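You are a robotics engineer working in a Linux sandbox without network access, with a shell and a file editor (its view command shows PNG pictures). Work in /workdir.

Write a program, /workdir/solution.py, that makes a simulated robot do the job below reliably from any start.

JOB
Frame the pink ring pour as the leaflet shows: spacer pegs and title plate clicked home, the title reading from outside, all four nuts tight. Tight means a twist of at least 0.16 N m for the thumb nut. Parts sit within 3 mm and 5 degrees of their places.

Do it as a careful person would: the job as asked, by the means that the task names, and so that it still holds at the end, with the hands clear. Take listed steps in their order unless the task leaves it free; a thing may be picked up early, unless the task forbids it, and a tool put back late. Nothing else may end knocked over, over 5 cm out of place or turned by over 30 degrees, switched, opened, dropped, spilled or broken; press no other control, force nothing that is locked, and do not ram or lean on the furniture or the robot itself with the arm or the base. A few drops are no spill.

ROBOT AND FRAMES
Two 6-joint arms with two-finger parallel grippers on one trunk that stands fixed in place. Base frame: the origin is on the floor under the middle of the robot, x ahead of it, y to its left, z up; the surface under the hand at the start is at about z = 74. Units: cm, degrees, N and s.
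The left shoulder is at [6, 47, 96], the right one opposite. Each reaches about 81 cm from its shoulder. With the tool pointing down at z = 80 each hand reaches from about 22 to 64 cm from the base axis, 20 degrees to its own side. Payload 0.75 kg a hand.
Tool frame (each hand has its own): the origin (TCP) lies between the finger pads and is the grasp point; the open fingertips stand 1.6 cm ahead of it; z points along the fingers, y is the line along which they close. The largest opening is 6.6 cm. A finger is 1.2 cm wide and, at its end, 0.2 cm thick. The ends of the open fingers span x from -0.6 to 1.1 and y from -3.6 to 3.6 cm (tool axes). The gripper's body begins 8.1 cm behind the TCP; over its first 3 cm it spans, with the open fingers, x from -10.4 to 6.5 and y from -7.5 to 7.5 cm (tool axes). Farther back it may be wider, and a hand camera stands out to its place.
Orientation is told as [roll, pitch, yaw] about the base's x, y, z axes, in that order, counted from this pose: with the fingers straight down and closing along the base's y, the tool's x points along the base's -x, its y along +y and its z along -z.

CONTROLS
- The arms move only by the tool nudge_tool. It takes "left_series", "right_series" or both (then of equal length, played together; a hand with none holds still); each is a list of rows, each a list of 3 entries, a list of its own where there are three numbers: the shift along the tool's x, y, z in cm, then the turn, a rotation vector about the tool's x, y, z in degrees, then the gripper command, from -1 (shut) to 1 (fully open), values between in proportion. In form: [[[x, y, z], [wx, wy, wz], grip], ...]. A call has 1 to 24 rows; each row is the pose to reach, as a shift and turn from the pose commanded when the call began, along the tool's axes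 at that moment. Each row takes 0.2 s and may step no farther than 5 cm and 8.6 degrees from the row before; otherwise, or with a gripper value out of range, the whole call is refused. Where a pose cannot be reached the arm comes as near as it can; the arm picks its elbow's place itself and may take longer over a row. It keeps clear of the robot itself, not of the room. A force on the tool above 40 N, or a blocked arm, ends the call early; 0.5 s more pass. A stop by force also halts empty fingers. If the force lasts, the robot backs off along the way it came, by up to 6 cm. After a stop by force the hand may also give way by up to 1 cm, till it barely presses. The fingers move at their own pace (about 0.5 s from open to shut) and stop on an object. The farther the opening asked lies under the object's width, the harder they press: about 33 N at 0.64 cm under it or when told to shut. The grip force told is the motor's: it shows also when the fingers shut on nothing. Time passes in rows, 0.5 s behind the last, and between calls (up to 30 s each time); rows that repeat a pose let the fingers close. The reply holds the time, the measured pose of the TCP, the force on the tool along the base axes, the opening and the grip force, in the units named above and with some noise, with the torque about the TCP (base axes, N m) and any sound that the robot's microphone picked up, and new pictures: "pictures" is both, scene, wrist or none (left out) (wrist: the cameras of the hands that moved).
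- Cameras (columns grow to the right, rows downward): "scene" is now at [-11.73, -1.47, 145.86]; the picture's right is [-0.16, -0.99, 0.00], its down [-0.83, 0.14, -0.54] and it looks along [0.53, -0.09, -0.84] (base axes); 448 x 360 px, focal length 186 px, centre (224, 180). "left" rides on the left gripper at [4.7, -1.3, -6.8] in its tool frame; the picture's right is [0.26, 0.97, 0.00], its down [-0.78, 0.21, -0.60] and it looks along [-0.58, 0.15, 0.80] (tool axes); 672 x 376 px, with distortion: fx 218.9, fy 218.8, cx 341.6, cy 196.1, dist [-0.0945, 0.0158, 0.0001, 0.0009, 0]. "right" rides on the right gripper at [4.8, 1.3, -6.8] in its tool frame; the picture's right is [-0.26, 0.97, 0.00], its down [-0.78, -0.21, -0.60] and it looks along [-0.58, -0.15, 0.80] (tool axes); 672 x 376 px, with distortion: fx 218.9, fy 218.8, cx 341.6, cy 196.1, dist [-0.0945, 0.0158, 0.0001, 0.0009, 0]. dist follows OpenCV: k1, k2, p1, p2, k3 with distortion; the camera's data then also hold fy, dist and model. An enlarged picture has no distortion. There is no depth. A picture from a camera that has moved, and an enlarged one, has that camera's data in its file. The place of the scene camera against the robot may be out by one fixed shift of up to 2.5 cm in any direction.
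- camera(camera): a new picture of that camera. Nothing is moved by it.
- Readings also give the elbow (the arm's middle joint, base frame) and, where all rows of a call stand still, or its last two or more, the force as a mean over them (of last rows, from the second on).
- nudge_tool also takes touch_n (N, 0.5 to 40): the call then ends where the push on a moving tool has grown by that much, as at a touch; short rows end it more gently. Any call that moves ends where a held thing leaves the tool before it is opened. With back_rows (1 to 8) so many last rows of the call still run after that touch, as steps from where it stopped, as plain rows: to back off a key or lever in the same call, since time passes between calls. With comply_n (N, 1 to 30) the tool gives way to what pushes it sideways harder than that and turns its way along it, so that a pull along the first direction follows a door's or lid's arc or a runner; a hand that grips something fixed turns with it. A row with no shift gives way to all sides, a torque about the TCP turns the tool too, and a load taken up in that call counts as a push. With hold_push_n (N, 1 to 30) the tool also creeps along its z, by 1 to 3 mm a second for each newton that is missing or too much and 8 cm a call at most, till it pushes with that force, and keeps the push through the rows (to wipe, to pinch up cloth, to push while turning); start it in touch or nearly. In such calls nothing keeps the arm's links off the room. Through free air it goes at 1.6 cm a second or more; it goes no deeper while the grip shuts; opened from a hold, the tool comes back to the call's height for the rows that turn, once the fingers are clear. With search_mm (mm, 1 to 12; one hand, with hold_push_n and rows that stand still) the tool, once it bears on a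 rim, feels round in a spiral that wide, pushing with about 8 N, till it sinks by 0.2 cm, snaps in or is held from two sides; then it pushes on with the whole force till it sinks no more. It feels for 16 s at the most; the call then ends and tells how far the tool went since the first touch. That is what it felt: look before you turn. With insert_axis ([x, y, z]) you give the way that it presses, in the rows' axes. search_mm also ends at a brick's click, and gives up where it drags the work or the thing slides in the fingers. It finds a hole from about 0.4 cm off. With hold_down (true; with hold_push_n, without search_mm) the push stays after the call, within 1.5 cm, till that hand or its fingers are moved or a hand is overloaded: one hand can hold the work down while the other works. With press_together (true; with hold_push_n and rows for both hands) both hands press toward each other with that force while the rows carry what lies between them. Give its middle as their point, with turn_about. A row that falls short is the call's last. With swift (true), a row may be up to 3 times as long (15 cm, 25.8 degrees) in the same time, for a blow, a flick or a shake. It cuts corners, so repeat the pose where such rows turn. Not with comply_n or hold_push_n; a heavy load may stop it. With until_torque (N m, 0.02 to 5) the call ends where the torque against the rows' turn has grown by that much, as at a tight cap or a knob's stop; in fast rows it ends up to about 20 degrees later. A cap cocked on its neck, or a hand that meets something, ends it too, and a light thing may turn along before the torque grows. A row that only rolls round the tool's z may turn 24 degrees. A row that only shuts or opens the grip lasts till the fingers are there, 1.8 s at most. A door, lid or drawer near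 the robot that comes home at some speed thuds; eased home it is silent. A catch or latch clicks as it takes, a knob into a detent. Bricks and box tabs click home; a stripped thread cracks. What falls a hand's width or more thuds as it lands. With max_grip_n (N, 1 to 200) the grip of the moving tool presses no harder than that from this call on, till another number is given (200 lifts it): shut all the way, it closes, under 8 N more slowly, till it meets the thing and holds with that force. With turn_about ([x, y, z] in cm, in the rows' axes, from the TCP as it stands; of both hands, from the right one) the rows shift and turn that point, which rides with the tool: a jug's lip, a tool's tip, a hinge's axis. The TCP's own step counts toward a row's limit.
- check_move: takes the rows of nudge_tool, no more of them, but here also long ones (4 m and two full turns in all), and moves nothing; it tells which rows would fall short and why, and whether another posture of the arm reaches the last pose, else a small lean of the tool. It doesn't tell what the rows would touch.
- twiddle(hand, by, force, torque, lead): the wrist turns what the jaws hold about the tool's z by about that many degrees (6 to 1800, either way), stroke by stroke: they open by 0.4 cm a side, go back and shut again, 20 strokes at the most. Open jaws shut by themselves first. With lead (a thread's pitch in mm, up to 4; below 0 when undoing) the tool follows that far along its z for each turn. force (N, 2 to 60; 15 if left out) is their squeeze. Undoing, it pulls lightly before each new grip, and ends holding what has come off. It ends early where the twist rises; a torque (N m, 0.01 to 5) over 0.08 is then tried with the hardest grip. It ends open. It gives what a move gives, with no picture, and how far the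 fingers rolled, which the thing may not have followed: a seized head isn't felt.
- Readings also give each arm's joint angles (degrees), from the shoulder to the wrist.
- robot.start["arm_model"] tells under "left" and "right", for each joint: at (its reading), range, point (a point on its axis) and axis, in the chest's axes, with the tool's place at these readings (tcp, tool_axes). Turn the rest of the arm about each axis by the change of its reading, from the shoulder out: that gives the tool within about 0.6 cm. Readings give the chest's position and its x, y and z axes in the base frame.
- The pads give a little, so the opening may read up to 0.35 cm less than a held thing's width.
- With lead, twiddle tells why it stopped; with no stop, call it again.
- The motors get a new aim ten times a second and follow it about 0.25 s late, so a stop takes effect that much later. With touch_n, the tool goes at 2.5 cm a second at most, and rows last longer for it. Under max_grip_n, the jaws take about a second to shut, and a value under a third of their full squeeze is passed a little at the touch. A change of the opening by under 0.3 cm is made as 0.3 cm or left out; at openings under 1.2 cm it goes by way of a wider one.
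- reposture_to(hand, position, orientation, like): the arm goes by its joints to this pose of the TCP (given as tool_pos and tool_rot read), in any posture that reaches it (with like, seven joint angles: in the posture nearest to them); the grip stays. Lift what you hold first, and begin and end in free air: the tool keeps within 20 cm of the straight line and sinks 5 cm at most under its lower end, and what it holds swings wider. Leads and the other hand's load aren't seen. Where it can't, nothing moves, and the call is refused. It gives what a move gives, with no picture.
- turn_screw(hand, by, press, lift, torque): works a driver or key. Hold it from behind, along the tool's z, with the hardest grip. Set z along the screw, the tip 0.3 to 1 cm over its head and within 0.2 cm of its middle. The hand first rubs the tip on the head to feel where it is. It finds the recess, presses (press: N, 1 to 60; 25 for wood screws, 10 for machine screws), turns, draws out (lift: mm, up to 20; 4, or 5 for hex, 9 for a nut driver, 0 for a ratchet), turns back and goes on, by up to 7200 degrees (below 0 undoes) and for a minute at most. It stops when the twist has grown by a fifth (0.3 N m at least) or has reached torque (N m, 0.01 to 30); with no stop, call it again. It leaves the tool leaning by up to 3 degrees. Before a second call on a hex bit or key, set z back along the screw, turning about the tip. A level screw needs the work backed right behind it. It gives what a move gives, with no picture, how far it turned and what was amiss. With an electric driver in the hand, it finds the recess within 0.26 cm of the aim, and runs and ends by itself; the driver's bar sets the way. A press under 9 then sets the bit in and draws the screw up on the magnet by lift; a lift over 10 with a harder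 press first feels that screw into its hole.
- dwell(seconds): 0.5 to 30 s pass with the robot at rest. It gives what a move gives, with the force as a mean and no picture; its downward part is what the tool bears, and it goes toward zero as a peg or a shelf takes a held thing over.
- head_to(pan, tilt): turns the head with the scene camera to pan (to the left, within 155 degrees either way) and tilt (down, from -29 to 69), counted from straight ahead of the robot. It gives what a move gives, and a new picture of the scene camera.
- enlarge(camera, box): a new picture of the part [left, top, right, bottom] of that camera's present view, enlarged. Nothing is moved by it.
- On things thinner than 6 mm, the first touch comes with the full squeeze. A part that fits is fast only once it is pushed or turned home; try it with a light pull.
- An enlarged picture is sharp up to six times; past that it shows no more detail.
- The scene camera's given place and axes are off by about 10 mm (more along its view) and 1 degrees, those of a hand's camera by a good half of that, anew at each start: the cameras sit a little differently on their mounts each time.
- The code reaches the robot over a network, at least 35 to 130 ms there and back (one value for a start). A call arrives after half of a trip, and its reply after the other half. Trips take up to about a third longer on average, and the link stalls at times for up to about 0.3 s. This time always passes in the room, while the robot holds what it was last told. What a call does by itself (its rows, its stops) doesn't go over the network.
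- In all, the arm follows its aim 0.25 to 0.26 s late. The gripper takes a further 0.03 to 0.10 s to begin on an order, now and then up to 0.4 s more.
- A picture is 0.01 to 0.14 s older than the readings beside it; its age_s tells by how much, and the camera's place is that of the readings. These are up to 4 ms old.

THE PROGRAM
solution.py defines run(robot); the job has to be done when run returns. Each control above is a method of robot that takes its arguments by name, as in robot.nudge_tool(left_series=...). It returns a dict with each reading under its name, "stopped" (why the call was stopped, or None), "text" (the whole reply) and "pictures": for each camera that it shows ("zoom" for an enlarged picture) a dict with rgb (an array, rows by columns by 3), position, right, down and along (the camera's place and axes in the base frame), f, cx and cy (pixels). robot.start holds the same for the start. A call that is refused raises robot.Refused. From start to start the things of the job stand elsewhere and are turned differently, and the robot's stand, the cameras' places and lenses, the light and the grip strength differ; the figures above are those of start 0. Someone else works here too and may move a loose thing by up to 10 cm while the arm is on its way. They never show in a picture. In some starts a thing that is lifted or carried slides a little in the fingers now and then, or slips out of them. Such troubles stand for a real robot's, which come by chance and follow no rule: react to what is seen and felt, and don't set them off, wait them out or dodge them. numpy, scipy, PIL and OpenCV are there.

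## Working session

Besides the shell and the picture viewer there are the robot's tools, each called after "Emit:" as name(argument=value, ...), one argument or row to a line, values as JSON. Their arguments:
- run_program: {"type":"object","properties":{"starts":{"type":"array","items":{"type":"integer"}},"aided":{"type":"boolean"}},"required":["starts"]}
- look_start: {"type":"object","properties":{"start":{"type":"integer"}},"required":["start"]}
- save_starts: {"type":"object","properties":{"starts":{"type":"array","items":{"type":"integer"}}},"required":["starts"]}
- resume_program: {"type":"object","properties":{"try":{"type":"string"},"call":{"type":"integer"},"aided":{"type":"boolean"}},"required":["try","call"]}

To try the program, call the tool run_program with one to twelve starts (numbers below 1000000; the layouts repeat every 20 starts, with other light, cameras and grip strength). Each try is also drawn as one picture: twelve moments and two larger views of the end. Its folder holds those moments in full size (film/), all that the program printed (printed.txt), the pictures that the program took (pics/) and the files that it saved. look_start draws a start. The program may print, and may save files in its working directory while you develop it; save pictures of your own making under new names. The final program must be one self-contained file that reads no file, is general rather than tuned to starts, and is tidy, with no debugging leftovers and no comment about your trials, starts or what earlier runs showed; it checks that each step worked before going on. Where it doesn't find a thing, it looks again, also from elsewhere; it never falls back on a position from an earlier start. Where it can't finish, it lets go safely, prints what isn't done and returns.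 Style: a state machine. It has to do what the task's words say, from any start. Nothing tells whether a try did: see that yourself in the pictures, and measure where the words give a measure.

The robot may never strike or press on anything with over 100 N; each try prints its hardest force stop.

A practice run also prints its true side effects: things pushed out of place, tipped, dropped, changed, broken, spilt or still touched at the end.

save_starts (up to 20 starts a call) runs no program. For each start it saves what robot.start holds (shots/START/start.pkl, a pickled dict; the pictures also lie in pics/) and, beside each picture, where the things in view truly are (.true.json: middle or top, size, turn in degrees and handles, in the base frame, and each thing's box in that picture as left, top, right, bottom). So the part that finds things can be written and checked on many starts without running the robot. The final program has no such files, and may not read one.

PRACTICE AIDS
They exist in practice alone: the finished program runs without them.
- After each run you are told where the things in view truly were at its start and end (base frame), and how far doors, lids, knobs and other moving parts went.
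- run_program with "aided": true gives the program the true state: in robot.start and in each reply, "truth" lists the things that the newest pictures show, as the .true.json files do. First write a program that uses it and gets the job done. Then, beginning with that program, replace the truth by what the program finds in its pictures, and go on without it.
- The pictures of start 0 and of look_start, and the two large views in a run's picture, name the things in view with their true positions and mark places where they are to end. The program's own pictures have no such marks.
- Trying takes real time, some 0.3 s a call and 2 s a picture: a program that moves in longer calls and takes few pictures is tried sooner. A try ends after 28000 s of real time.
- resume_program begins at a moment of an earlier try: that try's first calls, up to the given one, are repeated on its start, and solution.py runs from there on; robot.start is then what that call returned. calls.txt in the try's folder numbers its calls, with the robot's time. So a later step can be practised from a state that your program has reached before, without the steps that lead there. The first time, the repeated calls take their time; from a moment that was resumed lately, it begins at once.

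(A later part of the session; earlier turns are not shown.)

```bash
cd /workdir && cat src/a_geometry.py src/b_vision.py
```

```text
"""Frame the pink ring pour as the leaflet shows.

Lengths are in cm and angles in degrees. Poses are 4 x 4 matrices in the base frame.
"""
import re
from contextlib import contextmanager

import cv2
import numpy as np
from scipy.optimize import least_squares
from scipy.spatial import ConvexHull
from scipy.spatial.transform import Rotation


class Setback(Exception):
    """A step did not work out. The state machine lets go, looks again and retries."""


# ---------------------------------------------------------------------------- geometry

UP = np.array([0.0, 0.0, 1.0])
TOOL_DOWN = np.diag([-1.0, 1.0, -1.0])


def pose(R=None, p=(0, 0, 0)):
    T = np.eye(4)
    T[:3, 3] = p
    if R is not None:
        T[:3, :3] = R
    return T


def shift(x=0.0, y=0.0, z=0.0):
    return pose(None, (x, y, z))


def inverse(T):
    return pose(T[:3, :3].T, -T[:3, :3].T @ T[:3, 3])


def apply(T, points):
    return np.asarray(points, float) @ T[:3, :3].T + T[:3, 3]


def unit(v):
    return v / np.maximum(np.linalg.norm(v, axis=-1, keepdims=True), 1e-9)


def turn(vector):
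    return Rotation.from_rotvec(np.array(vector, float), degrees=True).as_matrix()


def turn_of(T):
    return Rotation.from_matrix(T[:3, :3]).as_rotvec(degrees=True)


def twist(x):
    """The pose made of a shift x[:3] and a rotation vector x[3:]."""
    return pose(turn(x[3:]), x[:3])


def twist_of(T):
    return np.r_[T[:3, 3], turn_of(T)]


def rot_y(angle):
    c, s = np.cos(np.radians(angle)), np.sin(np.radians(angle))
    return np.array([[c, 0, s], [0, 1, 0], [-s, 0, c]])


def rot_z(angle):
    c, s = np.cos(np.radians(angle)), np.sin(np.radians(angle))
    return np.array([[c, -s, 0], [s, c, 0], [0, 0, 1]])


def heading(v):
    return np.degrees(np.arctan2(v[1], v[0]))


def yaw_of(T):
    return heading(T[:3, 0])


def tilt_of(T):
    return np.degrees(np.arccos(np.clip(T[2, 2], -1, 1)))


def wrap(angle, period=360):
    return (angle + period / 2) % period - period / 2


def flat(x, y, z, yaw=0.0):
    return pose(rot_z(yaw), (x, y, z))


def levelled(T, z):
    return flat(T[0, 3], T[1, 3], z, yaw_of(T))


def lean(azimuth, angle):
    """The rotation that swings a downward direction by `angle` toward `azimuth`."""
    return turn(rot_z(azimuth) @ [0, -angle, 0])


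def distance(A, B):
    """How far apart two poses are, seen from above."""
    return float(np.hypot(*(A[:2, 3] - B[:2, 3])))


def angle_between(A, B):
    return np.degrees(np.arccos(np.clip(((A[:3, :3] * B[:3, :3]).sum() - 1) / 2, -1, 1)))


def near(A, B, length, angle):
    return distance(A, B) < length and angle_between(A, B) < angle


def between(A, B, share):
    return pose(A[:3, :3] @ turn(share * turn_of(inverse(A) @ B)), A[:3, 3] + share * (B[:3, 3] - A[:3, 3]))


# ---------------------------------------------------------------------------- pictures and outline fitting

DARK, LIGHT, WARM, BLUISH = (-0.6, -0.6, -0.6), (0.6, 0.6, 0.6), (0.7, 0, -0.7), (0, 0, 1)


class Picture:
    """A picture with its lens model, the camera's pose, and the solids that hide part of the view."""

    def __init__(self, data):
        self.rgb = data["rgb"]
        self.smooth = cv2.GaussianBlur(self.rgb.astype(np.float32), (0, 0), 0.7)
        self.focal = np.array([data["f"], data.get("fy", data["f"])])
        self.centre = np.array([data["cx"], data["cy"]]) - 0.5
        self.lens = data.get("dist", np.zeros(5))
        U, _, V = np.linalg.svd(np.stack([data["right"], data["down"], data["along"]], 1))
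        self.told = pose(U @ V, data["position"])
        self.camera = self.told
        self.blockers = []

    def _distort(self, x):
        k1, k2, p1, p2 = self.lens[:4]
        a, b = x[..., :1], x[..., 1:]
        r2 = np.minimum(a * a + b * b, 4.5)
        skew = np.concatenate([2 * p1 * a * b + p2 * (r2 + 2 * a * a), p1 * (r2 + 2 * b * b) + 2 * p2 * a * b], -1)
        return (x * (1 + k1 * r2 + k2 * r2 * r2) + skew) * self.focal + self.centre

    def pixels(self, points):
        local = apply(inverse(self.camera), points)
        return self._distort(local[..., :2] / np.maximum(local[..., 2:], 0.1))

    def rays(self, pixels):
        pixels = np.asarray(pixels, float)
        x = (pixels - self.centre) / self.focal
        for _ in range(12):
            x = x + (pixels - self._distort(x)) / self.focal
        return unit(np.concatenate([x, np.ones_like(x[..., :1])], -1)) @ self.camera[:3, :3].T

    def on_level(self, pixels, z):
        """Where the rays through these pixels meet the height z."""
        rays, eye = self.rays(pixels), self.camera[:3, 3]
        return eye + rays * (z - eye[2]) / rays[..., 2:]

    def shows(self, points, margin=3):
        local, pixels = apply(inverse(self.camera), points), self.pixels(points)
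        ahead = (local[..., 2] > 1) & (np.hypot(local[..., 0], local[..., 1]) < 2.1 * local[..., 2])
        size = np.array(self.rgb.shape[1::-1])
        return ahead & ((pixels > margin) & (pixels < size - 1 - margin)).all(-1)

    def unblocked(self, points, others=(), margin=0.08):
        free = self.shows(points)
        for solids, T in list(self.blockers) + list(others):
            local, eye = apply(inverse(T), points), apply(inverse(T), self.camera[:3, 3])
            for solid in solids:
                free &= ~solid.hides(local, eye, margin)
        return free

    def sample(self, pixels, image=None):
        grid = pixels.astype(np.float32).reshape(-1, pixels.shape[-2], 2)
        image = self.smooth if image is None else image
        values = cv2.remap(image, grid[..., 0], grid[..., 1], cv2.INTER_LINEAR, borderMode=cv2.BORDER_REPLICATE)
        return values.reshape(*pixels.shape[:-1], -1)

    def colours(self, points):
        return self.sample(self.pixels(points))


def outside(excess):
    """The signed distance to a solid, from how far a point lies beyond each pair of its faces."""
    return np.linalg.norm(np.maximum(excess, 0), axis=-1) + np.minimum(excess.max(-1), 0)


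def least_gap(points, solids, limit=3.0):
    """For each set of points (last but one axis), its distance to the nearest of some posed shapes."""
    least = np.full(points.shape[:-2], limit)
    cloud = points.reshape(-1, 3)
    middle = (cloud.min(0) + cloud.max(0)) / 2
    radius = np.linalg.norm(cloud - middle, axis=1).max()
    for shape, T in solids:
        close = [solid for solid in shape if solid.gap(apply(inverse(T), middle)) < radius + limit]
        local = apply(inverse(T), points) if close else None
        for solid in close:
            least = np.minimum(least, solid.gap(local).min(-1))
    return least


class Box:
    """A block. `edges` gives rows of point, direction and whether the point is on the silhouette."""

    def __init__(self, low, high, tone=None, step=0.5, creases=True):
        self.low, self.high = np.array(low, float), np.array(high, float)
        self.middle, self.tone, self.step, self.creases = (self.low + self.high) / 2, tone, step, creases

    def edges(self, eye):
        rows = [np.zeros((0, 7))]
        faces = [((lo, e < lo), (hi, e > hi)) for lo, hi, e in zip(self.low, self.high, eye)]
        for a in range(3):
            b, c = (a + 1) % 3, (a + 2) % 3
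            length = self.high[a] - self.low[a]
            n = max(2, int(length / self.step + 0.3))
            for at_b, seen_b in faces[b]:
                for at_c, seen_c in faces[c]:
                    if seen_b != seen_c or (seen_b and self.creases):
                        row = np.zeros((n, 7))
                        row[:, a] = self.low[a] + (np.arange(n) + 0.5) / n * length
                        row[:, [b, c, 3 + a, 6]] = at_b, at_c, 1, seen_b != seen_c
                        rows.append(row)
        return np.concatenate(rows)

    def hides(self, points, eye, margin=-0.02):
        way = eye - points
        way = np.where(abs(way) < 1e-9, 1e-9, way)
        a, b = (self.low - margin - points) / way, (self.high + margin - points) / way
        return np.maximum(np.minimum(a, b).max(1), 0) < np.minimum(np.maximum(a, b).min(1), 1)

    def gap(self, points):
        return outside(abs(points - self.middle) - (self.high - self.low) / 2)

    def placed(self, T):
        """This block, shifted and turned by quarter turns."""
        corners = apply(T, [self.low, self.high])
        return Box(corners.min(0), corners.max(0), self.tone, self.step, self.creases)


class Cone:
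    """An upright cylinder or blunt cone; with equal heights, a circle drawn on a face."""

    def __init__(self, xy, heights, radii, tone=None, count=24, rims=(True, True), step=0.25):
        self.foot = np.array([*xy, 0.0])
        self.heights, self.radii = np.broadcast_to(heights, 2), np.broadcast_to(radii, 2)
        self.middle, self.tone, self.rims, self.step = self.foot + UP * self.heights.mean(), tone, rims, step
        self.length = self.heights[1] - self.heights[0]
        self.slope = (self.radii[1] - self.radii[0]) / self.length if self.length else 0.0
        angles = (np.arange(count) + 0.5) * 2 * np.pi / count
        self.spokes = np.stack([np.cos(angles), np.sin(angles), 0 * angles], 1)

    def edges(self, eye):
        eye, solid = eye - self.foot, self.length > 0
        radius_at_eye = self.radii[0] + self.slope * (eye[2] - self.heights[0])
        front = (self.spokes @ eye > radius_at_eye) & solid
        caps = (eye[2] < self.heights[0], eye[2] > self.heights[1])
        rows = [np.zeros((0, 7))]
        for end in (0, 1)[0 if solid else 1:]:
            if self.rims[end]:
                rim = self.foot + self.spokes * self.radii[end] + UP * self.heights[end]
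                rows.append(np.column_stack([rim, np.cross(UP, self.spokes), front != caps[end]])[front | caps[end]])
        away = np.hypot(eye[0], eye[1])
        if solid and self.step and away > abs(radius_at_eye):
            n = max(2, int(self.length / self.step + 0.3))
            for sign in (-1, 1):
                angle = np.arctan2(eye[1], eye[0]) + sign * np.arccos(radius_at_eye / away)
                a, b = self.foot + np.outer(self.radii, [np.cos(angle), np.sin(angle), 0]) + np.outer(self.heights, UP)
                line = a + (np.arange(n)[:, None] + 0.5) / n * (b - a)
                rows.append(np.column_stack([line, np.tile(unit(b - a), (n, 1)), np.ones(n)]))
        return np.concatenate(rows)

    def hides(self, points, eye, margin=-0.025):
        hit = np.zeros(len(points), bool)
        if self.length <= 0:
            return hit
        way, points = eye - points, points - self.foot
        rise = np.where(abs(way[:, 2]) < 1e-9, 1e-9, way[:, 2])
        a, b = (self.heights[0] - margin - points[:, 2]) / rise, (self.heights[1] + margin - points[:, 2]) / rise
        first, last = np.maximum(np.minimum(a, b), 0), np.minimum(np.maximum(a, b), 1)
        radius, growth = self.radii[0] + margin + self.slope * (points[:, 2] - self.heights[0]), self.slope * rise
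        square = (way[:, :2] ** 2).sum(1) - growth ** 2
        nearest = (radius * growth - (points[:, :2] * way[:, :2]).sum(1)) / np.where(abs(square) < 1e-9, 1e-9, square)
        for t in (first, last, np.clip(nearest, first, last)):
            hit |= np.linalg.norm(points[:, :2] + t[:, None] * way[:, :2], axis=1) < radius + growth * t
        return hit & (first < last)

    def gap(self, points):
        x, y, z = np.moveaxis(points - self.middle, -1, 0)
        radius = self.radii.mean() + self.slope * np.clip(z, -self.length / 2, self.length / 2)
        return outside(np.stack([np.hypot(x, y) - radius, abs(z) - self.length / 2], -1))

    def placed(self, T):
        return Cone(apply(T, self.foot)[:2], self.heights + T[2, 3], self.radii, self.tone, len(self.spokes),
                    self.rims, self.step)


class Hull:
    """A convex solid that only hides other things."""

    def __init__(self, corners):
        self.planes = np.unique(ConvexHull(corners).equations.round(6), axis=0)

    def hides(self, points, eye, margin=0.0):
        outside = points @ self.planes[:, :3].T + self.planes[:, 3] - margin
        rate = (eye - points) @ self.planes[:, :3].T
        rate = np.where(abs(rate) < 1e-9, 1e-9, rate)
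        t = -outside / rate
        return np.maximum(np.where(rate < 0, t, -9).max(1), 0) < np.minimum(np.where(rate > 0, t, 9).min(1), 1)


class Outline:
    """The visible edge points of a shape in one picture, with their inward normals in pixels."""

    def __init__(self, picture, shape, T, others=()):
        eye = apply(inverse(T), picture.camera[:3, 3])
        rows = [solid.edges(eye) for solid in shape]
        owner = np.concatenate([np.full(len(r), i) for i, r in enumerate(rows)])
        rows = np.concatenate(rows)
        self.kept = picture.unblocked(apply(T, rows[:, :3]), others)
        for i, solid in enumerate(shape):
            self.kept &= ~solid.hides(rows[:, :3], eye) | (owner == i)
        rows, self.owner = rows[self.kept], owner[self.kept]
        self.picture, self.points = picture, rows[:, :3]
        self.pixels = picture.pixels(apply(T, self.points))
        self.along = unit(picture.pixels(apply(T, self.points + 0.01 * rows[:, 3:6])) - self.pixels)
        normals = self.along[:, ::-1] * [-1, 1]
        middles = np.array([solid.middle for solid in shape])[self.owner]
        inward = picture.pixels(apply(T, self.points + 0.01 * unit(middles - self.points))) - self.pixels
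        self.normals = normals * np.where((normals * inward).sum(1) < 0, -1, 1)[:, None]
        self.tones = np.array([solid.tone or (0, 0, 0) for solid in shape])[self.owner] * rows[:, 6:]

    def strength(self, steps):
        """How strong colour steps are, with little credit for those that go against a solid's tone."""
        return np.linalg.norm(steps, axis=-1) * np.where((steps * self.tones[:, None]).sum(-1) < 0, 0.1, 1)

    def seek(self, reach):
        """Find, within `reach` pixels of each point, the edge that it belongs to."""
        offsets = np.arange(-reach - 2, reach + 2.1, 0.5)
        line = self.pixels[:, None] + offsets[None, :, None] * self.normals[:, None]
        values = sum(self.picture.sample(line + k * self.along[:, None]) for k in (-0.7, 0, 0.7)) / 3
        offsets, step = offsets[2:-2], self.strength(values[:, 3:-1] - values[:, 1:-3])
        inner = step[:, 1:-1]
        peaks = (inner >= step[:, :-2]) & (inner > step[:, 2:])
        score = peaks * np.sqrt(np.minimum(inner, 30)) * np.exp(-0.5 * (offsets[1:-1] / (0.7 * reach)) ** 2)
        best, each = score.argmax(1) + 1, np.arange(len(score))
        a, b, c = step[each, best - 1], step[each, best], step[each, best + 1]
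        found = offsets[best] + np.clip(0.25 * (a - c) / np.minimum(a - 2 * b + c, -1e-6), -0.3, 0.3)
        self.found = self.pixels + found[:, None] * self.normals
        self.weights = np.where(score.max(1) > 0, np.clip((b - 2) / 5, 0, 1), 0)

    def misses(self, T):
        return ((self.picture.pixels(apply(T, self.points)) - self.found) * self.normals).sum(1)


class Fit:
    """The pose of a shape that best matches the edges in some pictures.

    `freedom` tells how far the pose may stray from the guess: three shifts and three turns in its own axes.
    `quality` is the share of the visible outline that lies on an edge.
    """

    def __init__(self, pictures, shape, guess, freedom, reaches=(8, 5, 3, 2, 2), others=()):
        stiffness, x = np.diag(1 / np.array(freedom, float) ** 2), np.zeros(6)
        self.pose, self.quality, self.count, self.outlines = guess, 0.0, 0, []
        for reach in reaches:
            outlines = [Outline(picture, shape, guess @ twist(x), others) for picture in pictures]
            outlines = [outline for outline in outlines if len(outline.points)]
            if sum(len(outline.points) for outline in outlines) < 8:
                return
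            for outline in outlines:
                outline.seek(reach)
            trust = np.concatenate([outline.weights for outline in outlines])

            def misses(change):
                T = guess @ twist(change)
                return np.concatenate([outline.misses(T) for outline in outlines])

            miss = misses(x)
            slopes = np.stack([(misses(x + 1e-3 * axis) - miss) / 1e-3 for axis in np.eye(6)], 1)
            for _ in range(5):
                weights = trust / (1 + (miss / (0.3 * reach)) ** 2) ** 2
                normal = slopes.T @ (slopes * weights[:, None]) + stiffness
                step = -np.linalg.solve(normal, slopes.T @ (weights * miss) + stiffness @ x)
                x, miss = x + step, miss + slopes @ step
        self.pose, self.outlines, self.spread = guess @ twist(x), outlines, np.linalg.inv(normal)
        self.matched = (abs(miss) < 1.2) & (trust > 0.3)
        self.owner = np.concatenate([outline.owner for outline in outlines])
        self.quality, self.count = self.matched.mean(), len(miss)


def slide_to_edges(picture, shape, guess, reach, others=(), keep_level=True):
    """Shift a guess by up to `reach` pixels to where its outline covers the strongest edges."""
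    outline = Outline(picture, shape, guess, others)
    if len(outline.points) < 8:
        return guess
    stride = max(2.0, reach / 32)
    image = cv2.GaussianBlur(picture.smooth, (0, 0), 0.75 * stride)
    steps = np.arange(-reach, reach + 1, stride)
    offsets = np.stack(np.meshgrid(steps, steps), -1).reshape(-1, 2)
    places = outline.pixels[:, None] + offsets[None]
    slopes = sum(picture.sample(places, cv2.Sobel(image, -1, 1 - k, k) / 8) * outline.normals[:, None, k:k + 1]
                 for k in (0, 1))
    offset = offsets[np.minimum(outline.strength(slopes), 6).mean(0).argmax()]
    middle = apply(guess, outline.points.mean(0))
    goal = picture.pixels(middle) + offset
    if keep_level:
        return shift(*(picture.on_level(goal, middle[2]) - middle)) @ guess
    eye = picture.camera[:3, 3]
    swing = turn(np.degrees(np.cross(unit(middle - eye), picture.rays(goal))))
    return pose(swing, eye - swing @ eye) @ guess
```

```bash
cd /workdir && cat src/c_arm.py src/d_shapes.py
```

```text
# ---------------------------------------------------------------------------- arms

LIMITS = np.array([[-170, 170], [-100, 67], [21, 174], [-170, 170], [-100, 122], [-170, 170]])
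FRICTION = np.array([0.21, 0.72, 0.33, 0.08, 0.08, 0.18])
STIFFNESS = np.array([350.0, 370, 350, 90, 100, 90])  # N cm for each degree
UPPER_ARM, FOREARM, HAND = np.array([6.0, 0, 30]), 30.0, 20.0
MOUNTS = {"left": twist([4.755, -1.262, -6.769, -31.163, -23.97, 72.403]),
          "right": twist([4.755, 1.244, -6.756, -25.679, -33.346, 100.768])}
WIDEST = 6.6
TIP = np.array([0.25, 0.0, 1.6])
FINGER = np.array([(x, y, z) for z, xs, ys in ((1.65, (-0.3, 0.85), (0, 0.2)), (-4.0, (-2.5, 2.5), (0.5, 2.5)),
                                                (-5.5, (-2.9, 2.9), (0.65, 2.8)), (-7.3, (-2.1, 2.1), (0.7, 2.8)))
                   for x in xs for y in ys])
SLIDE = Box((-2.1, -7.6, -10.2), (2.1, 7.6, -7.3))
HOUSING = Box((-10.5, -3.5, -24), (7, 3.5, -6.5))
MOTOR = np.array([(-10.4, 0, -10.3), (-10.4, 0, -16.3)])  # the second point: with the hand drawn back


def hand_solids(width):
    return [Hull((FINGER + [0, width / 2, 0]) * [1, side, 1]) for side in (-1, 1)] + [SLIDE]


def hand_points(width):
    """Points on the hand's surface: its fingers, their slide, the camera and the motor."""
    points = []
    for z in (1.6, 1.1, 0.5, -0.2, -1, -1.8, -2.6, -3.3, -4):
        share = (1.65 - z) / 5.65
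        for x in np.linspace(-0.3 - 2.2 * share, 0.85 + 1.65 * share, 3 + int(4 * share)):
            points += [(x, side * (width / 2 + y), z) for side in (-1, 1) for y in (0.5 * share, 0.2 + 2.3 * share)]
    for xs, ys, z in (((-2.1, 0, 2.1), np.linspace(-7.6, 7.6, 13), -7.3), ((4, 5.2, 6.5), np.linspace(-3, 3, 6), -6.5),
                      ((-10.4, -8, -6), (-2, 0, 2), -10.3)):
        points += [(x, y, z) for x in xs for y in ys]
    return np.array(points)


def holding(point, spin=0.0, tilt=0.0):
    """The tool pose that has its fingertips round a point, leaning about the line along which they close."""
    R = rot_z(spin) @ rot_y(-tilt) @ TOOL_DOWN
    return pose(R, point - R @ TIP)


class Arm:
    """One arm, moved in true poses: its joints' zero errors, sag and friction are made up for."""

    def __init__(self, robot, name):
        self.robot, self.name, self.side = robot, name, 1 if name == "right" else -1
        self.shoulder = np.array([6.0, -47.0 * self.side, 96.0])
        self.offsets, self.mount = np.zeros(6), MOUNTS[name]
        self.play, self.trim, self.brace = np.zeros((3, 6))
        self.grip, self.aim, self.synced, self.heard = 1.0, None, False, []
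        self._read(robot.start)
        self.goal = self.tool()

    # kinematics

    def _chain(self, q):
        swing = rot_z(self.side * q[0])
        elbow = self.shoulder + swing @ rot_y(q[1]) @ UPPER_ARM
        forearm = swing @ rot_y(q[1] + q[2])
        roll = forearm @ rot_z(self.side * q[3])
        return elbow, elbow + FOREARM * forearm[:, 2], forearm, roll, roll @ rot_y(q[4]) @ rot_z(self.side * q[5])

    def forward(self, q):
        _, wrist, _, _, R = self._chain(q)
        return pose(R, wrist + HAND * R[:, 2])

    def backward(self, T, flipped=False):
        """The joints for a tool pose. Beyond its reach the arm points at the pose, stretched out."""
        wrist = T[:3, 3] - HAND * T[:3, 2] - self.shoulder
        upper, crook = np.linalg.norm(UPPER_ARM), np.arctan2(UPPER_ARM[0], UPPER_ARM[2])
        bend = np.arccos(np.clip((wrist @ wrist - upper ** 2 - FOREARM ** 2) / (2 * upper * FOREARM), -1, 1))
        lift = (np.arctan2(np.hypot(wrist[0], wrist[1]), wrist[2]) - crook
                - np.arctan2(FOREARM * np.sin(bend), upper + FOREARM * np.cos(bend)))
        lift, elbow = np.degrees([lift, bend + crook])
        M, f = (rot_z(heading(wrist)) @ rot_y(lift + elbow)).T @ T[:3, :3], -1 if flipped else 1
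        return np.array([self.side * heading(wrist), lift, elbow, self.side * heading(f * M[:2, 2]),
                         f * tilt_of(M), self.side * heading([-f * M[2, 0], f * M[2, 1]])])

    def joints_for(self, T):
        return self.backward(T) - self.offsets

    def slack(self, T):
        """How many degrees the joint nearest its limit has left at a true pose; below 0 it is out of reach."""
        true = self.backward(T)
        q = true - self.offsets
        x, _, z = apply(T, MOTOR).min(0)
        off_body = 8 * min(T[0, 3] - 10 * T[0, 2] - 24, max(x - 21, z - 87.5))
        return min((q - LIMITS[:, 0]).min(), (LIMITS[:, 1] - q).min(), true[2] - LIMITS[2, 0], q[4] - 12, off_body)

    def strain(self, T):
        """How awkward a pose is for this arm."""
        slack = self.slack(T)
        return np.inf if slack < 4 else max(25 - slack, 0) / 10 + (self.backward(T)[5] / 120) ** 2

    def stretch(self, T):
        """A cost for working far from the shoulder."""
        return max(np.hypot(*(T[:3, 3] - HAND * T[:3, 2] - self.shoulder)[:2]) - 52, 0) / 4

    def _sag(self, q):
        elbow, wrist, forearm, roll, R = self._chain(q)

        def load(arm, axis):
            return np.cross(arm, -UP) @ axis / 30

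        pitch, hand, camera = forearm[:, 1], 10 * R[:, 2], 5 * R[:, 0]
        return np.array([0, 0.54 + load(0.9 * (elbow - self.shoulder), pitch),
                         0.2 + load(0.45 * (wrist - elbow) + 0.5 * hand, pitch),
                         load(1.4 * hand - 0.3 * camera, self.side * forearm[:, 2]),
                         load(0.4 * hand - 0.5 * camera, roll[:, 1]) - 0.06, load(0.5 * camera, self.side * R[:, 2])])

    # readings

    def _read(self, reply):
        name = self.name
        R = Rotation.from_euler("xyz", reply[name + "_tool_rot"], degrees=True).as_matrix() @ TOOL_DOWN
        self.joints = self.backward(pose(R, reply[name + "_tool_pos"]))
        self.width, self.force = reply[name + "_width"], np.array(reply[name + "_contact_force"])
        self.stopped, self.text = reply.get("stopped"), reply.get("text", "")
        self.heard += re.findall(r"heard: (.*)", self.text)

    def call(self, control, **arguments):
        reply = getattr(self.robot, control)(**arguments)
        self._read(reply)
        return reply

    def tool(self):
        return self.forward(self.joints + self.offsets)

    def place_camera(self, picture):
        """Give a picture of this hand its true camera pose, and the fingers that stand in its view."""
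        picture.joints = self.backward(picture.told @ inverse(MOUNTS[self.name]))
        picture.tool = self.forward(picture.joints + self.offsets)
        picture.camera = picture.tool @ self.mount
        picture.blockers = [(hand_solids(picture.width), picture.tool)]
        return picture

    def _picture(self, data):
        picture = Picture(data)
        picture.width = self.width
        return self.place_camera(picture)

    def look(self):
        return self._picture(self.robot.camera(camera=self.name)["pictures"][self.name])

    def look_closer(self, wide, point, size):
        """An enlarged picture that shows about `size` cm around a point of the present view `wide`."""
        rows, columns = wide.rgb.shape[:2]
        half = np.clip(size / 2 * wide.focal[0] / np.linalg.norm(point - wide.camera[:3, 3]), 32, rows / 2)
        half = np.array([half * 1.3, half])
        centre = np.clip(wide.pixels(point), half, [columns, rows] - half)
        box = [int(v) for v in np.r_[centre - half, centre + half]]
        return self._picture(self.robot.enlarge(camera=self.name, box=box)["pictures"]["zoom"])

    # motion

    def _command(self, q):
        return self.forward(q - self._sag(q) + FRICTION * self.play + self.trim + self.brace)

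    def resync(self):
        """In free air: give the motors an aim whose value is known, at the place where the arm is."""
        self.trim[:], self.brace[:], self.goal = 0, 0, self.tool()
        self.aim = self._command(self.joints)
        angles = Rotation.from_matrix(self.aim[:3, :3] @ TOOL_DOWN).as_euler("xyz", degrees=True)
        self.call("reposture_to", hand=self.name, position=self.aim[:3, 3].tolist(), orientation=angles.tolist(),
                  like=np.insert(self.joints, 2, 0).tolist())
        self.synced = True

    def lose_aim(self):
        """After a stop the robot aims at about the pose that it reads."""
        self.trim[:], self.play[:], self.brace[:] = 0, 0, 0
        self.goal, self.aim, self.synced = self.tool(), self.forward(self.joints), False

    def _check(self):
        if self.stopped or "out of reach" in self.text:
            self.lose_aim()
            raise Setback(f"the {self.name} arm was stopped: {self.stopped or 'out of reach'}")

    def send(self, aims):
        """Play a list of commanded poses."""
        steps = []
        for aim in aims:
            last = steps[-1] if steps else self.aim
            change = twist_of(inverse(last) @ aim)
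            n = int(max(np.linalg.norm(change[:3]) / 4.8, np.linalg.norm(change[3:]) / 8.3)) + 1
            steps += [between(last, aim, (i + 1) / n) for i in range(n)]
        for first in range(0, len(steps), 24):
            batch = steps[first:first + 24]
            changes = [twist_of(inverse(self.aim) @ aim) for aim in batch]
            rows = [[change[:3].tolist(), change[3:].tolist(), self.grip] for change in changes]
            self.call("nudge_tool", **{self.name + "_series": rows})
            self.aim = batch[-1]
            self._check()

    def follow(self, path, rest=0, wobbles=None):
        """Go through a list of true poses, one for each row, and stay at the last for `rest` more rows."""
        aims, before = [], self.joints_for(self.goal)
        for i, T in enumerate(path):
            q = self.joints_for(T)
            self.play = np.clip(self.play + (q - before) / 0.15, -1, 1)
            aims.append(self._command(q + wobbles[i] if wobbles else q))
            before = q
        self.goal = path[-1]
        self.send(aims + aims[-1:] * rest)

    def line(self, goal, step=2.5, swing=6.0):
        change = twist_of(inverse(self.goal) @ goal)
        n = int(max(np.linalg.norm(change[:3]) / step, np.linalg.norm(change[3:]) / swing)) + 1
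        return [between(self.goal, goal, (i + 1) / n) for i in range(n)]

    def move(self, goal, step=2.5, rest=0):
        """Go straight to a true pose."""
        self.follow(self.line(goal, step), rest)

    def _slopes(self, point):
        """How a point of the tool moves, in cm for each degree of each joint."""
        q = self.joints + self.offsets
        here = apply(self.forward(q), point)
        return np.stack([apply(self.forward(q + 0.1 * axis), point) - here for axis in np.eye(6)], 1) / 0.1

    def _steer(self, point, miss, spin):
        """Trim the aim against a miss of a point of the tool. It uses the wrist, which barely sticks."""
        slopes, change = self._slopes(point), np.zeros(6)
        error = self.joints_for(self.goal)[0] - self.joints[0]
        change[0] = error * (abs(error) > 0.25)
        change[3:5] = np.linalg.lstsq(slopes[:, 3:5], miss - slopes @ change, rcond=0.2)[0]
        spin -= turn_of(self.forward(self.joints + self.offsets + change) @ inverse(self.tool()))[2]
        change[5] = self.side * spin / min(self.goal[2, 2], -0.5)
        self.play = np.where(abs(change) > 0.08, np.sign(change), self.play)
        self.trim = np.clip(self.trim + 0.8 * change, -2.5, 2.5)

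    def line_up(self, goal, point=TIP, axis=UP, tolerance=0.06, spin_tolerance=1.5):
        """Come down an axis to a pose in small steps, steering a point of the tool. Tells how far above it ended.

        The arm never goes back up, so the friction in its big joints keeps its direction.
        """
        lift = (apply(self.goal, point) - apply(goal, point)) @ axis
        for _ in range(10):
            miss = apply(goal, point) - apply(self.tool(), point)
            above, spin = -miss @ axis, turn_of(goal @ inverse(self.tool()))[2]
            miss += above * axis
            on_line = np.linalg.norm(miss) < tolerance and abs(spin) < spin_tolerance
            if (on_line and above < 0.12) or lift < -0.8:
                break
            if above > 0.12:
                lift -= min(above, max(0.3, above / 2))
            if not on_line:
                self._steer(point, miss, spin)
            self.follow([shift(*lift * axis) @ goal], rest=2)
        return (apply(self.tool(), point) - apply(goal, point)) @ axis

    def relax(self):
        """Aim the big joints at where they are, so that they do not creep on."""
        self.trim += self.joints_for(self.goal) - self.joints
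        self.trim[:3], self.play[:3], self.goal = 0, 0, self.tool()
        self.follow([self.goal])

    def shift_by_wrist(self, point, miss):
        self._steer(point, miss, 0)
        self.follow([self.goal], rest=1)

    def rub(self, radius, sink):
        """Sink slowly while the wrist rubs the fingertips to and fro, along the lines of a seven-pointed star."""
        slopes = np.linalg.pinv(self._slopes(TIP)[:2, 3:5], 0.2)
        star = [np.zeros(2)] + [rot_z(154 * k)[:2, 0] * radius for k in range(7)] + [np.zeros(2)]
        offsets = [a + share * (b - a) for a, b in zip(star, star[1:]) for share in (0.4, 0.8, 1)]
        wobbles = [np.r_[0, 0, 0, slopes @ offset, 2 * radius * np.sin(np.pi * (i + 1) / 4)]
                   for i, offset in enumerate(offsets)]
        self.follow([shift(z=-sink * (i + 1) / 24) @ self.goal for i in range(24)], wobbles=wobbles)

    def wrist_roll(self):
        return self.side * self.joints[5]

    def roll_to(self, angle, pace=23.0, **options):
        """Turn the hand about its own axis, toward an angle of the last joint. Tells whether the torque ended that."""
        angle = np.clip(angle - self.wrist_roll(), -24 * pace, 24 * pace)
        angles = np.linspace(0, angle, int(np.ceil(abs(angle) / pace - 1e-6)) + 1).tolist()[1:] or [0.0]
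        self.call("nudge_tool", **{self.name + "_series": [[[0, 0, 0], [0, 0, a], self.grip] for a in angles]}, **options)
        self.aim, self.goal = (T @ flat(0, 0, 0, angles[-1]) for T in (self.aim, self.goal))
        if "torque" in (self.stopped or ""):
            self.lose_aim()
            return True
        self._check()
        return False

    def push(self, force, point=TIP, rest=2):
        """Wind the joints up so that a point of the tool pushes with a force (base axes) without tilting the hand."""
        before, after = self.brace, np.degrees(self._slopes(point)).T @ force / STIFFNESS
        aims, rows = [], int(abs(after - before).max() / 0.5) + 1
        for share in np.linspace(0, 1, rows + 1)[1:]:
            self.brace = before + share * (after - before)
            aims.append(self._command(self.joints_for(self.goal)))
        self.send(aims + aims[-1:] * rest)

    def travel(self, goal, height, rest=0, step=3.5):
        """Rise to `height`, swing round the shoulder to above the goal, and come down to it."""
        start = self.goal
        top = max(height, min(start[2, 3], goal[2, 3]))
        a, b = (shift(z=max(top - T[2, 3], 0)) @ T for T in (start, goal))
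        qa, qb = self.backward(a), self.backward(b)
        n = int(max(np.linalg.norm(a[:3, 3] - b[:3, 3]) / step, abs(qa - qb).max() / (2.1 * step))) + 2
        path = self.line(a, 0.8 * step)
        for share in np.linspace(0, 1, n + 1)[1:]:
            T = self.forward(qa + share * (qb - qa))
            T[2, 3] = max(T[2, 3], a[2, 3] + share * (b[2, 3] - a[2, 3]))
            path.append(T)
        n = int(np.linalg.norm(b[:3, 3] - goal[:3, 3]) / (0.7 * step)) + 1
        path += [between(b, goal, (i + 1) / n) for i in range(n)]
        self.trim[:] = 0
        self.follow(path, rest)

    def set_opening(self, width):
        """The fingers go to this opening during the next move."""
        self.grip = float(np.clip(2 * width / WIDEST - 1, -1, 1))

    def open_to(self, width):
        self.set_opening(width)
        self.send([self.aim] * 2)

    def withdraw(self, way=5.5):
        """Draw the fingers straight back, into free air."""
        self.move(self.goal @ shift(z=-way), 1.2, rest=3)
        if not self.synced:
            self.resync()

    def park(self):
        goal = pose(rot_z(10 * self.side) @ TOOL_DOWN, self.shoulder + [20, 0, 6])
        if distance(self.goal, goal) > 1:
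            self.travel(goal, 88, step=4.5)


# ---------------------------------------------------------------------------- the kit
# Origins: the frame back's top face, a peg's disc top, a nut's top, the plate's face, a rail's and the picture's foot.

BACK_HEIGHT, STUD_TOP, STUD_AT, GROMMET_AT, RAIL_HEIGHT = 1.1, 3.8, 9.8, 4.25, 2.8
CORNERS = np.array([(-1, -1), (-1, 1), (1, 1), (1, -1)])
SLAB = [Box((-11, -11, -0.88), (11, 11, 0), DARK, 0.4)]
STUDS = ([Cone(corner * STUD_AT, (0, 3.5), 0.285, BLUISH, 8, (False, False)) for corner in CORNERS]
         + [Cone(corner * STUD_AT, STUD_TOP, 0.2, None, 8) for corner in CORNERS])
GROMMETS = ([Cone(corner * GROMMET_AT, 0, 0.76, LIGHT, 16) for corner in CORNERS]
            + [Cone(corner * GROMMET_AT, 0, 0.37, DARK, 12) for corner in CORNERS])
BACK = SLAB + STUDS + GROMMETS
PEG = [Cone((0, 0), (-0.8, 0), 1.3, LIGHT, 40), Cone((0, 0), (0, 0.3), 0.7, None, 12, (True, False), 0),
       Cone((0, 0), (0.3, 1.1), (0.7, 0.2), None, 14, (False, True), 0.2)]
NUT = [Cone((0, 0), (-1.2, -0.1), 0.99, WARM, 32, (True, False), 0.15), Cone((0, 0), 0, 0.935, None, 32),
       Cone((0, 0), 0, 0.333, DARK, 16)]
PLATE = [Box((-0.79, -2.9, -0.49), (0.79, 2.9, 0), WARM, 0.2)]
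TITLE = np.array([[mark == "#" for mark in row] for row in (
    "########...##..###...##...#######.......#######....######...###....##..########.......###....######.",
    "##.....##..##..####..##..##.....#.......##....##.###....###.###....##..##....##......#.##........##.",
    "########...##..#..##.##..##...####......########.##......##.###....##..########........##.......##..",
    "##...###...##..#...####..##.....##......##.......###....###.###....##..##..###.........##......##...",
    "##.....##..##..#....###...########......##.........#######...#######...##....##......######...##....")], np.float32)
PAINTING = [Box((-7.6, -7.6, 0), (7.6, 7.6, 1.8), None, 0.4)]


def rail_shape(low, high):
    """A rail whose half laps lie between these heights."""
    return ([Box((-8.56, -1.2, 0), (8.56, 1.2, RAIL_HEIGHT), WARM, 0.4),
             Box((-11, -1.2, low), (-8.56, 1.2, high), WARM, 0.25), Box((8.56, -1.2, low), (11, 1.2, high), WARM, 0.25)]
            + [Cone((end * STUD_AT, 0), high, 0.44, DARK, 12) for end in (-1, 1)])


LOWER_RAIL, UPPER_RAIL = rail_shape(0, 1.37), rail_shape(1.43, RAIL_HEIGHT)
PLATE_HOLES = [Cone((side * 1.8, 0), RAIL_HEIGHT, 0.3, DARK, 12) for side in (-1, 1)]


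# The work board, about the middle of the frame's place on it: its top, the racks for the small parts, the bars
# that carry the picture, the table, and the room that the leaflet behind it takes up.
BOARD = [Box((-18.5, -38, -0.6), (15, 38, 0), None, 1.0, False)]
RACKS = [Box((-11.5, 14.3, 0), (-8.9, 32.7, 0.9), WARM), Box((-16.2, -2.6, 0), (-14.8, 2.6, 0.7), WARM)]
BARS = [Box((-4.2, y - 0.6, 0), (10, y + 0.6, 2.4), WARM) for y in (20.5, 26.5)]
TABLE = [Box((-20, -90, -5), (60, 90, -0.6))]
LEAFLET = [Box((17 + 0.7 * z, -45, z), (60, 45, z + 3)) for z in range(0, 24, 3)]


class Kind:
    """A sort of part: its looks, how it may lie, and how the fingers may hold it.

    `half` is half its length and width, `rest` the height of its origin when it stands on level ground, `turns`
    are the turns that leave it unchanged, and `tilts` the ways it may lean. Each hold is a cost, the width between
    the fingers and a tool pose in the part's axes; the fingers open `spare` wider than that. `mounting` are the
    holds by which it can be put on the frame. `lying` and `held` are the freedoms of its fits.
    """

    def __init__(self, name, shape, half, rest, turns, tilts, holds, spare, lying, held, mounting=None):
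        self.name, self.shape, self.rest, self.spare = name, shape, rest, spare
        self.holds, self.mounting, self.lying, self.held = holds, mounting or holds, lying, held
        self.size, self.small = 2 * max(half) + 2.2, max(half) < 4
        xs, ys = (np.linspace(-h, h, 3 + int(h)) for h in half)
        self.footprint = np.array([(x, y, 0.3 - rest) for x in xs for y in ys])
        self.turns = [flat(0, 0, 0, angle) for angle in turns]
        self.tilts = [np.eye(4)] + [twist([0, 0, 0, *tilt]) for tilt in tilts]


def round_kind(name, shape, radius, rest, tilt, depth, mounting=None):
    tilts = [rot_z(azimuth) @ [tilt, 0, 0] for azimuth in range(0, 360, 60)]
    holds = [((angle / 16) ** 2, 2 * radius, holding((0, 0, abs(angle) / 200 - depth), 0, angle))
             for angle in range(-32, 33, 8)]
    return Kind(name, shape, (radius, radius), rest, range(0, 360, 15), tilts, holds, 1.1,
                (1, 1, 1, 15, 15, 0.1), (0.3, 0.3, 0.3, 5, 5, 0.1), mounting)


def rail_kind(name, shape):
    holds = [(abs(tilt) / 10 + (abs(x) / 4.5) ** 2, 2.4, holding((x, 0, 1.75), 0, tilt))
             for x in (-6, -4.5, -2.5, 0, 2.5, 4.5, 6) for tilt in (-25, -12, 0, 12, 25)]
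    return Kind(name, shape, (11, 1.2), 0, (0, 180), [], holds, 0.8,
                (1, 1, 0.03, 0.2, 0.2, 5), (0.3, 0.1, 0.15, 0.4, 1, 1))


def plate_hold(spin, tilt):
    """The fingertips stay above the plate's underside, so that they can push it home."""
    return holding((0, 0, 0.5 * np.sin(np.radians(abs(tilt))) - 0.47), spin, tilt)


NUT_GRIP = pose(TOOL_DOWN, (0, 0, 0.75))
PEGS = round_kind("spacer peg", PEG, 1.3, 1.5, 33, 0.62)
NUTS = round_kind("thumb nut", NUT, 1.0, 1.2, 25, 0.85, [(0, 2.0, NUT_GRIP)])
PLATES = Kind("title plate", PLATE, (0.8, 2.9), 1.1, (0,), [(0, roll, 0) for roll in (-55, -30, 30, 55)],
              [((tilt / 16) ** 2, 1.58, plate_hold(spin, tilt)) for spin in (-90, 90) for tilt in range(-32, 33, 8)]
              + [(1.5 + (tilt / 20) ** 2, 5.8, plate_hold(spin, tilt)) for spin in (0, 180) for tilt in range(-48, 49, 8)],
              0.8, (1, 1, 1, 15, 15, 10), (0.3, 0.3, 0.3, 5, 5, 3))
DRILLED_RAILS, LOWER_RAILS = rail_kind("drilled rail", LOWER_RAIL), rail_kind("lower rail", LOWER_RAIL)
UPPER_RAILS = rail_kind("upper rail", UPPER_RAIL)
PAINTINGS = Kind("picture", PAINTING, (7.6, 7.6), 0, (0,), [], [], WIDEST, (1, 1, 0.3, 2, 2, 3), (1, 1, 0.5, 4, 2, 3))


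class Thing:
    def __init__(self, kind, T):
        self.kind, self.pose = kind, T

    def solid(self):
        return self.kind.shape, self.pose


class Seat:
    """A place on the frame back for a part of some kind."""

    def __init__(self, kind, x, y, z, yaw=0):
        self.kind, self.pose = kind, flat(x, y, z, yaw)

    def outward(self, way):
        return way * unit(self.pose[:3, 3] * [1, 1, 0])


PEG_SEATS = [Seat(PEGS, *corner * GROMMET_AT, 0.8) for corner in CORNERS[::-1]]
PAINTING_SEAT = Seat(PAINTINGS, 0, 0, 0.8)
LOWER_SEATS = [Seat(DRILLED_RAILS, -STUD_AT, 0, 0, 90), Seat(LOWER_RAILS, STUD_AT, 0, 0, 90)]
UPPER_SEATS = [Seat(UPPER_RAILS, 0, side * STUD_AT, 0) for side in (-1, 1)]
NUT_SEATS = [Seat(NUTS, *corner * STUD_AT, RAIL_HEIGHT + 1.2) for corner in CORNERS]
PLATE_SEAT = Seat(PLATES, -STUD_AT, 0, RAIL_HEIGHT + 0.5)
STEPS = [PEG_SEATS, [PAINTING_SEAT], LOWER_SEATS, UPPER_SEATS, NUT_SEATS, [PLATE_SEAT]]  # in the leaflet's order
SEATS = [seat for step in STEPS for seat in step]
```

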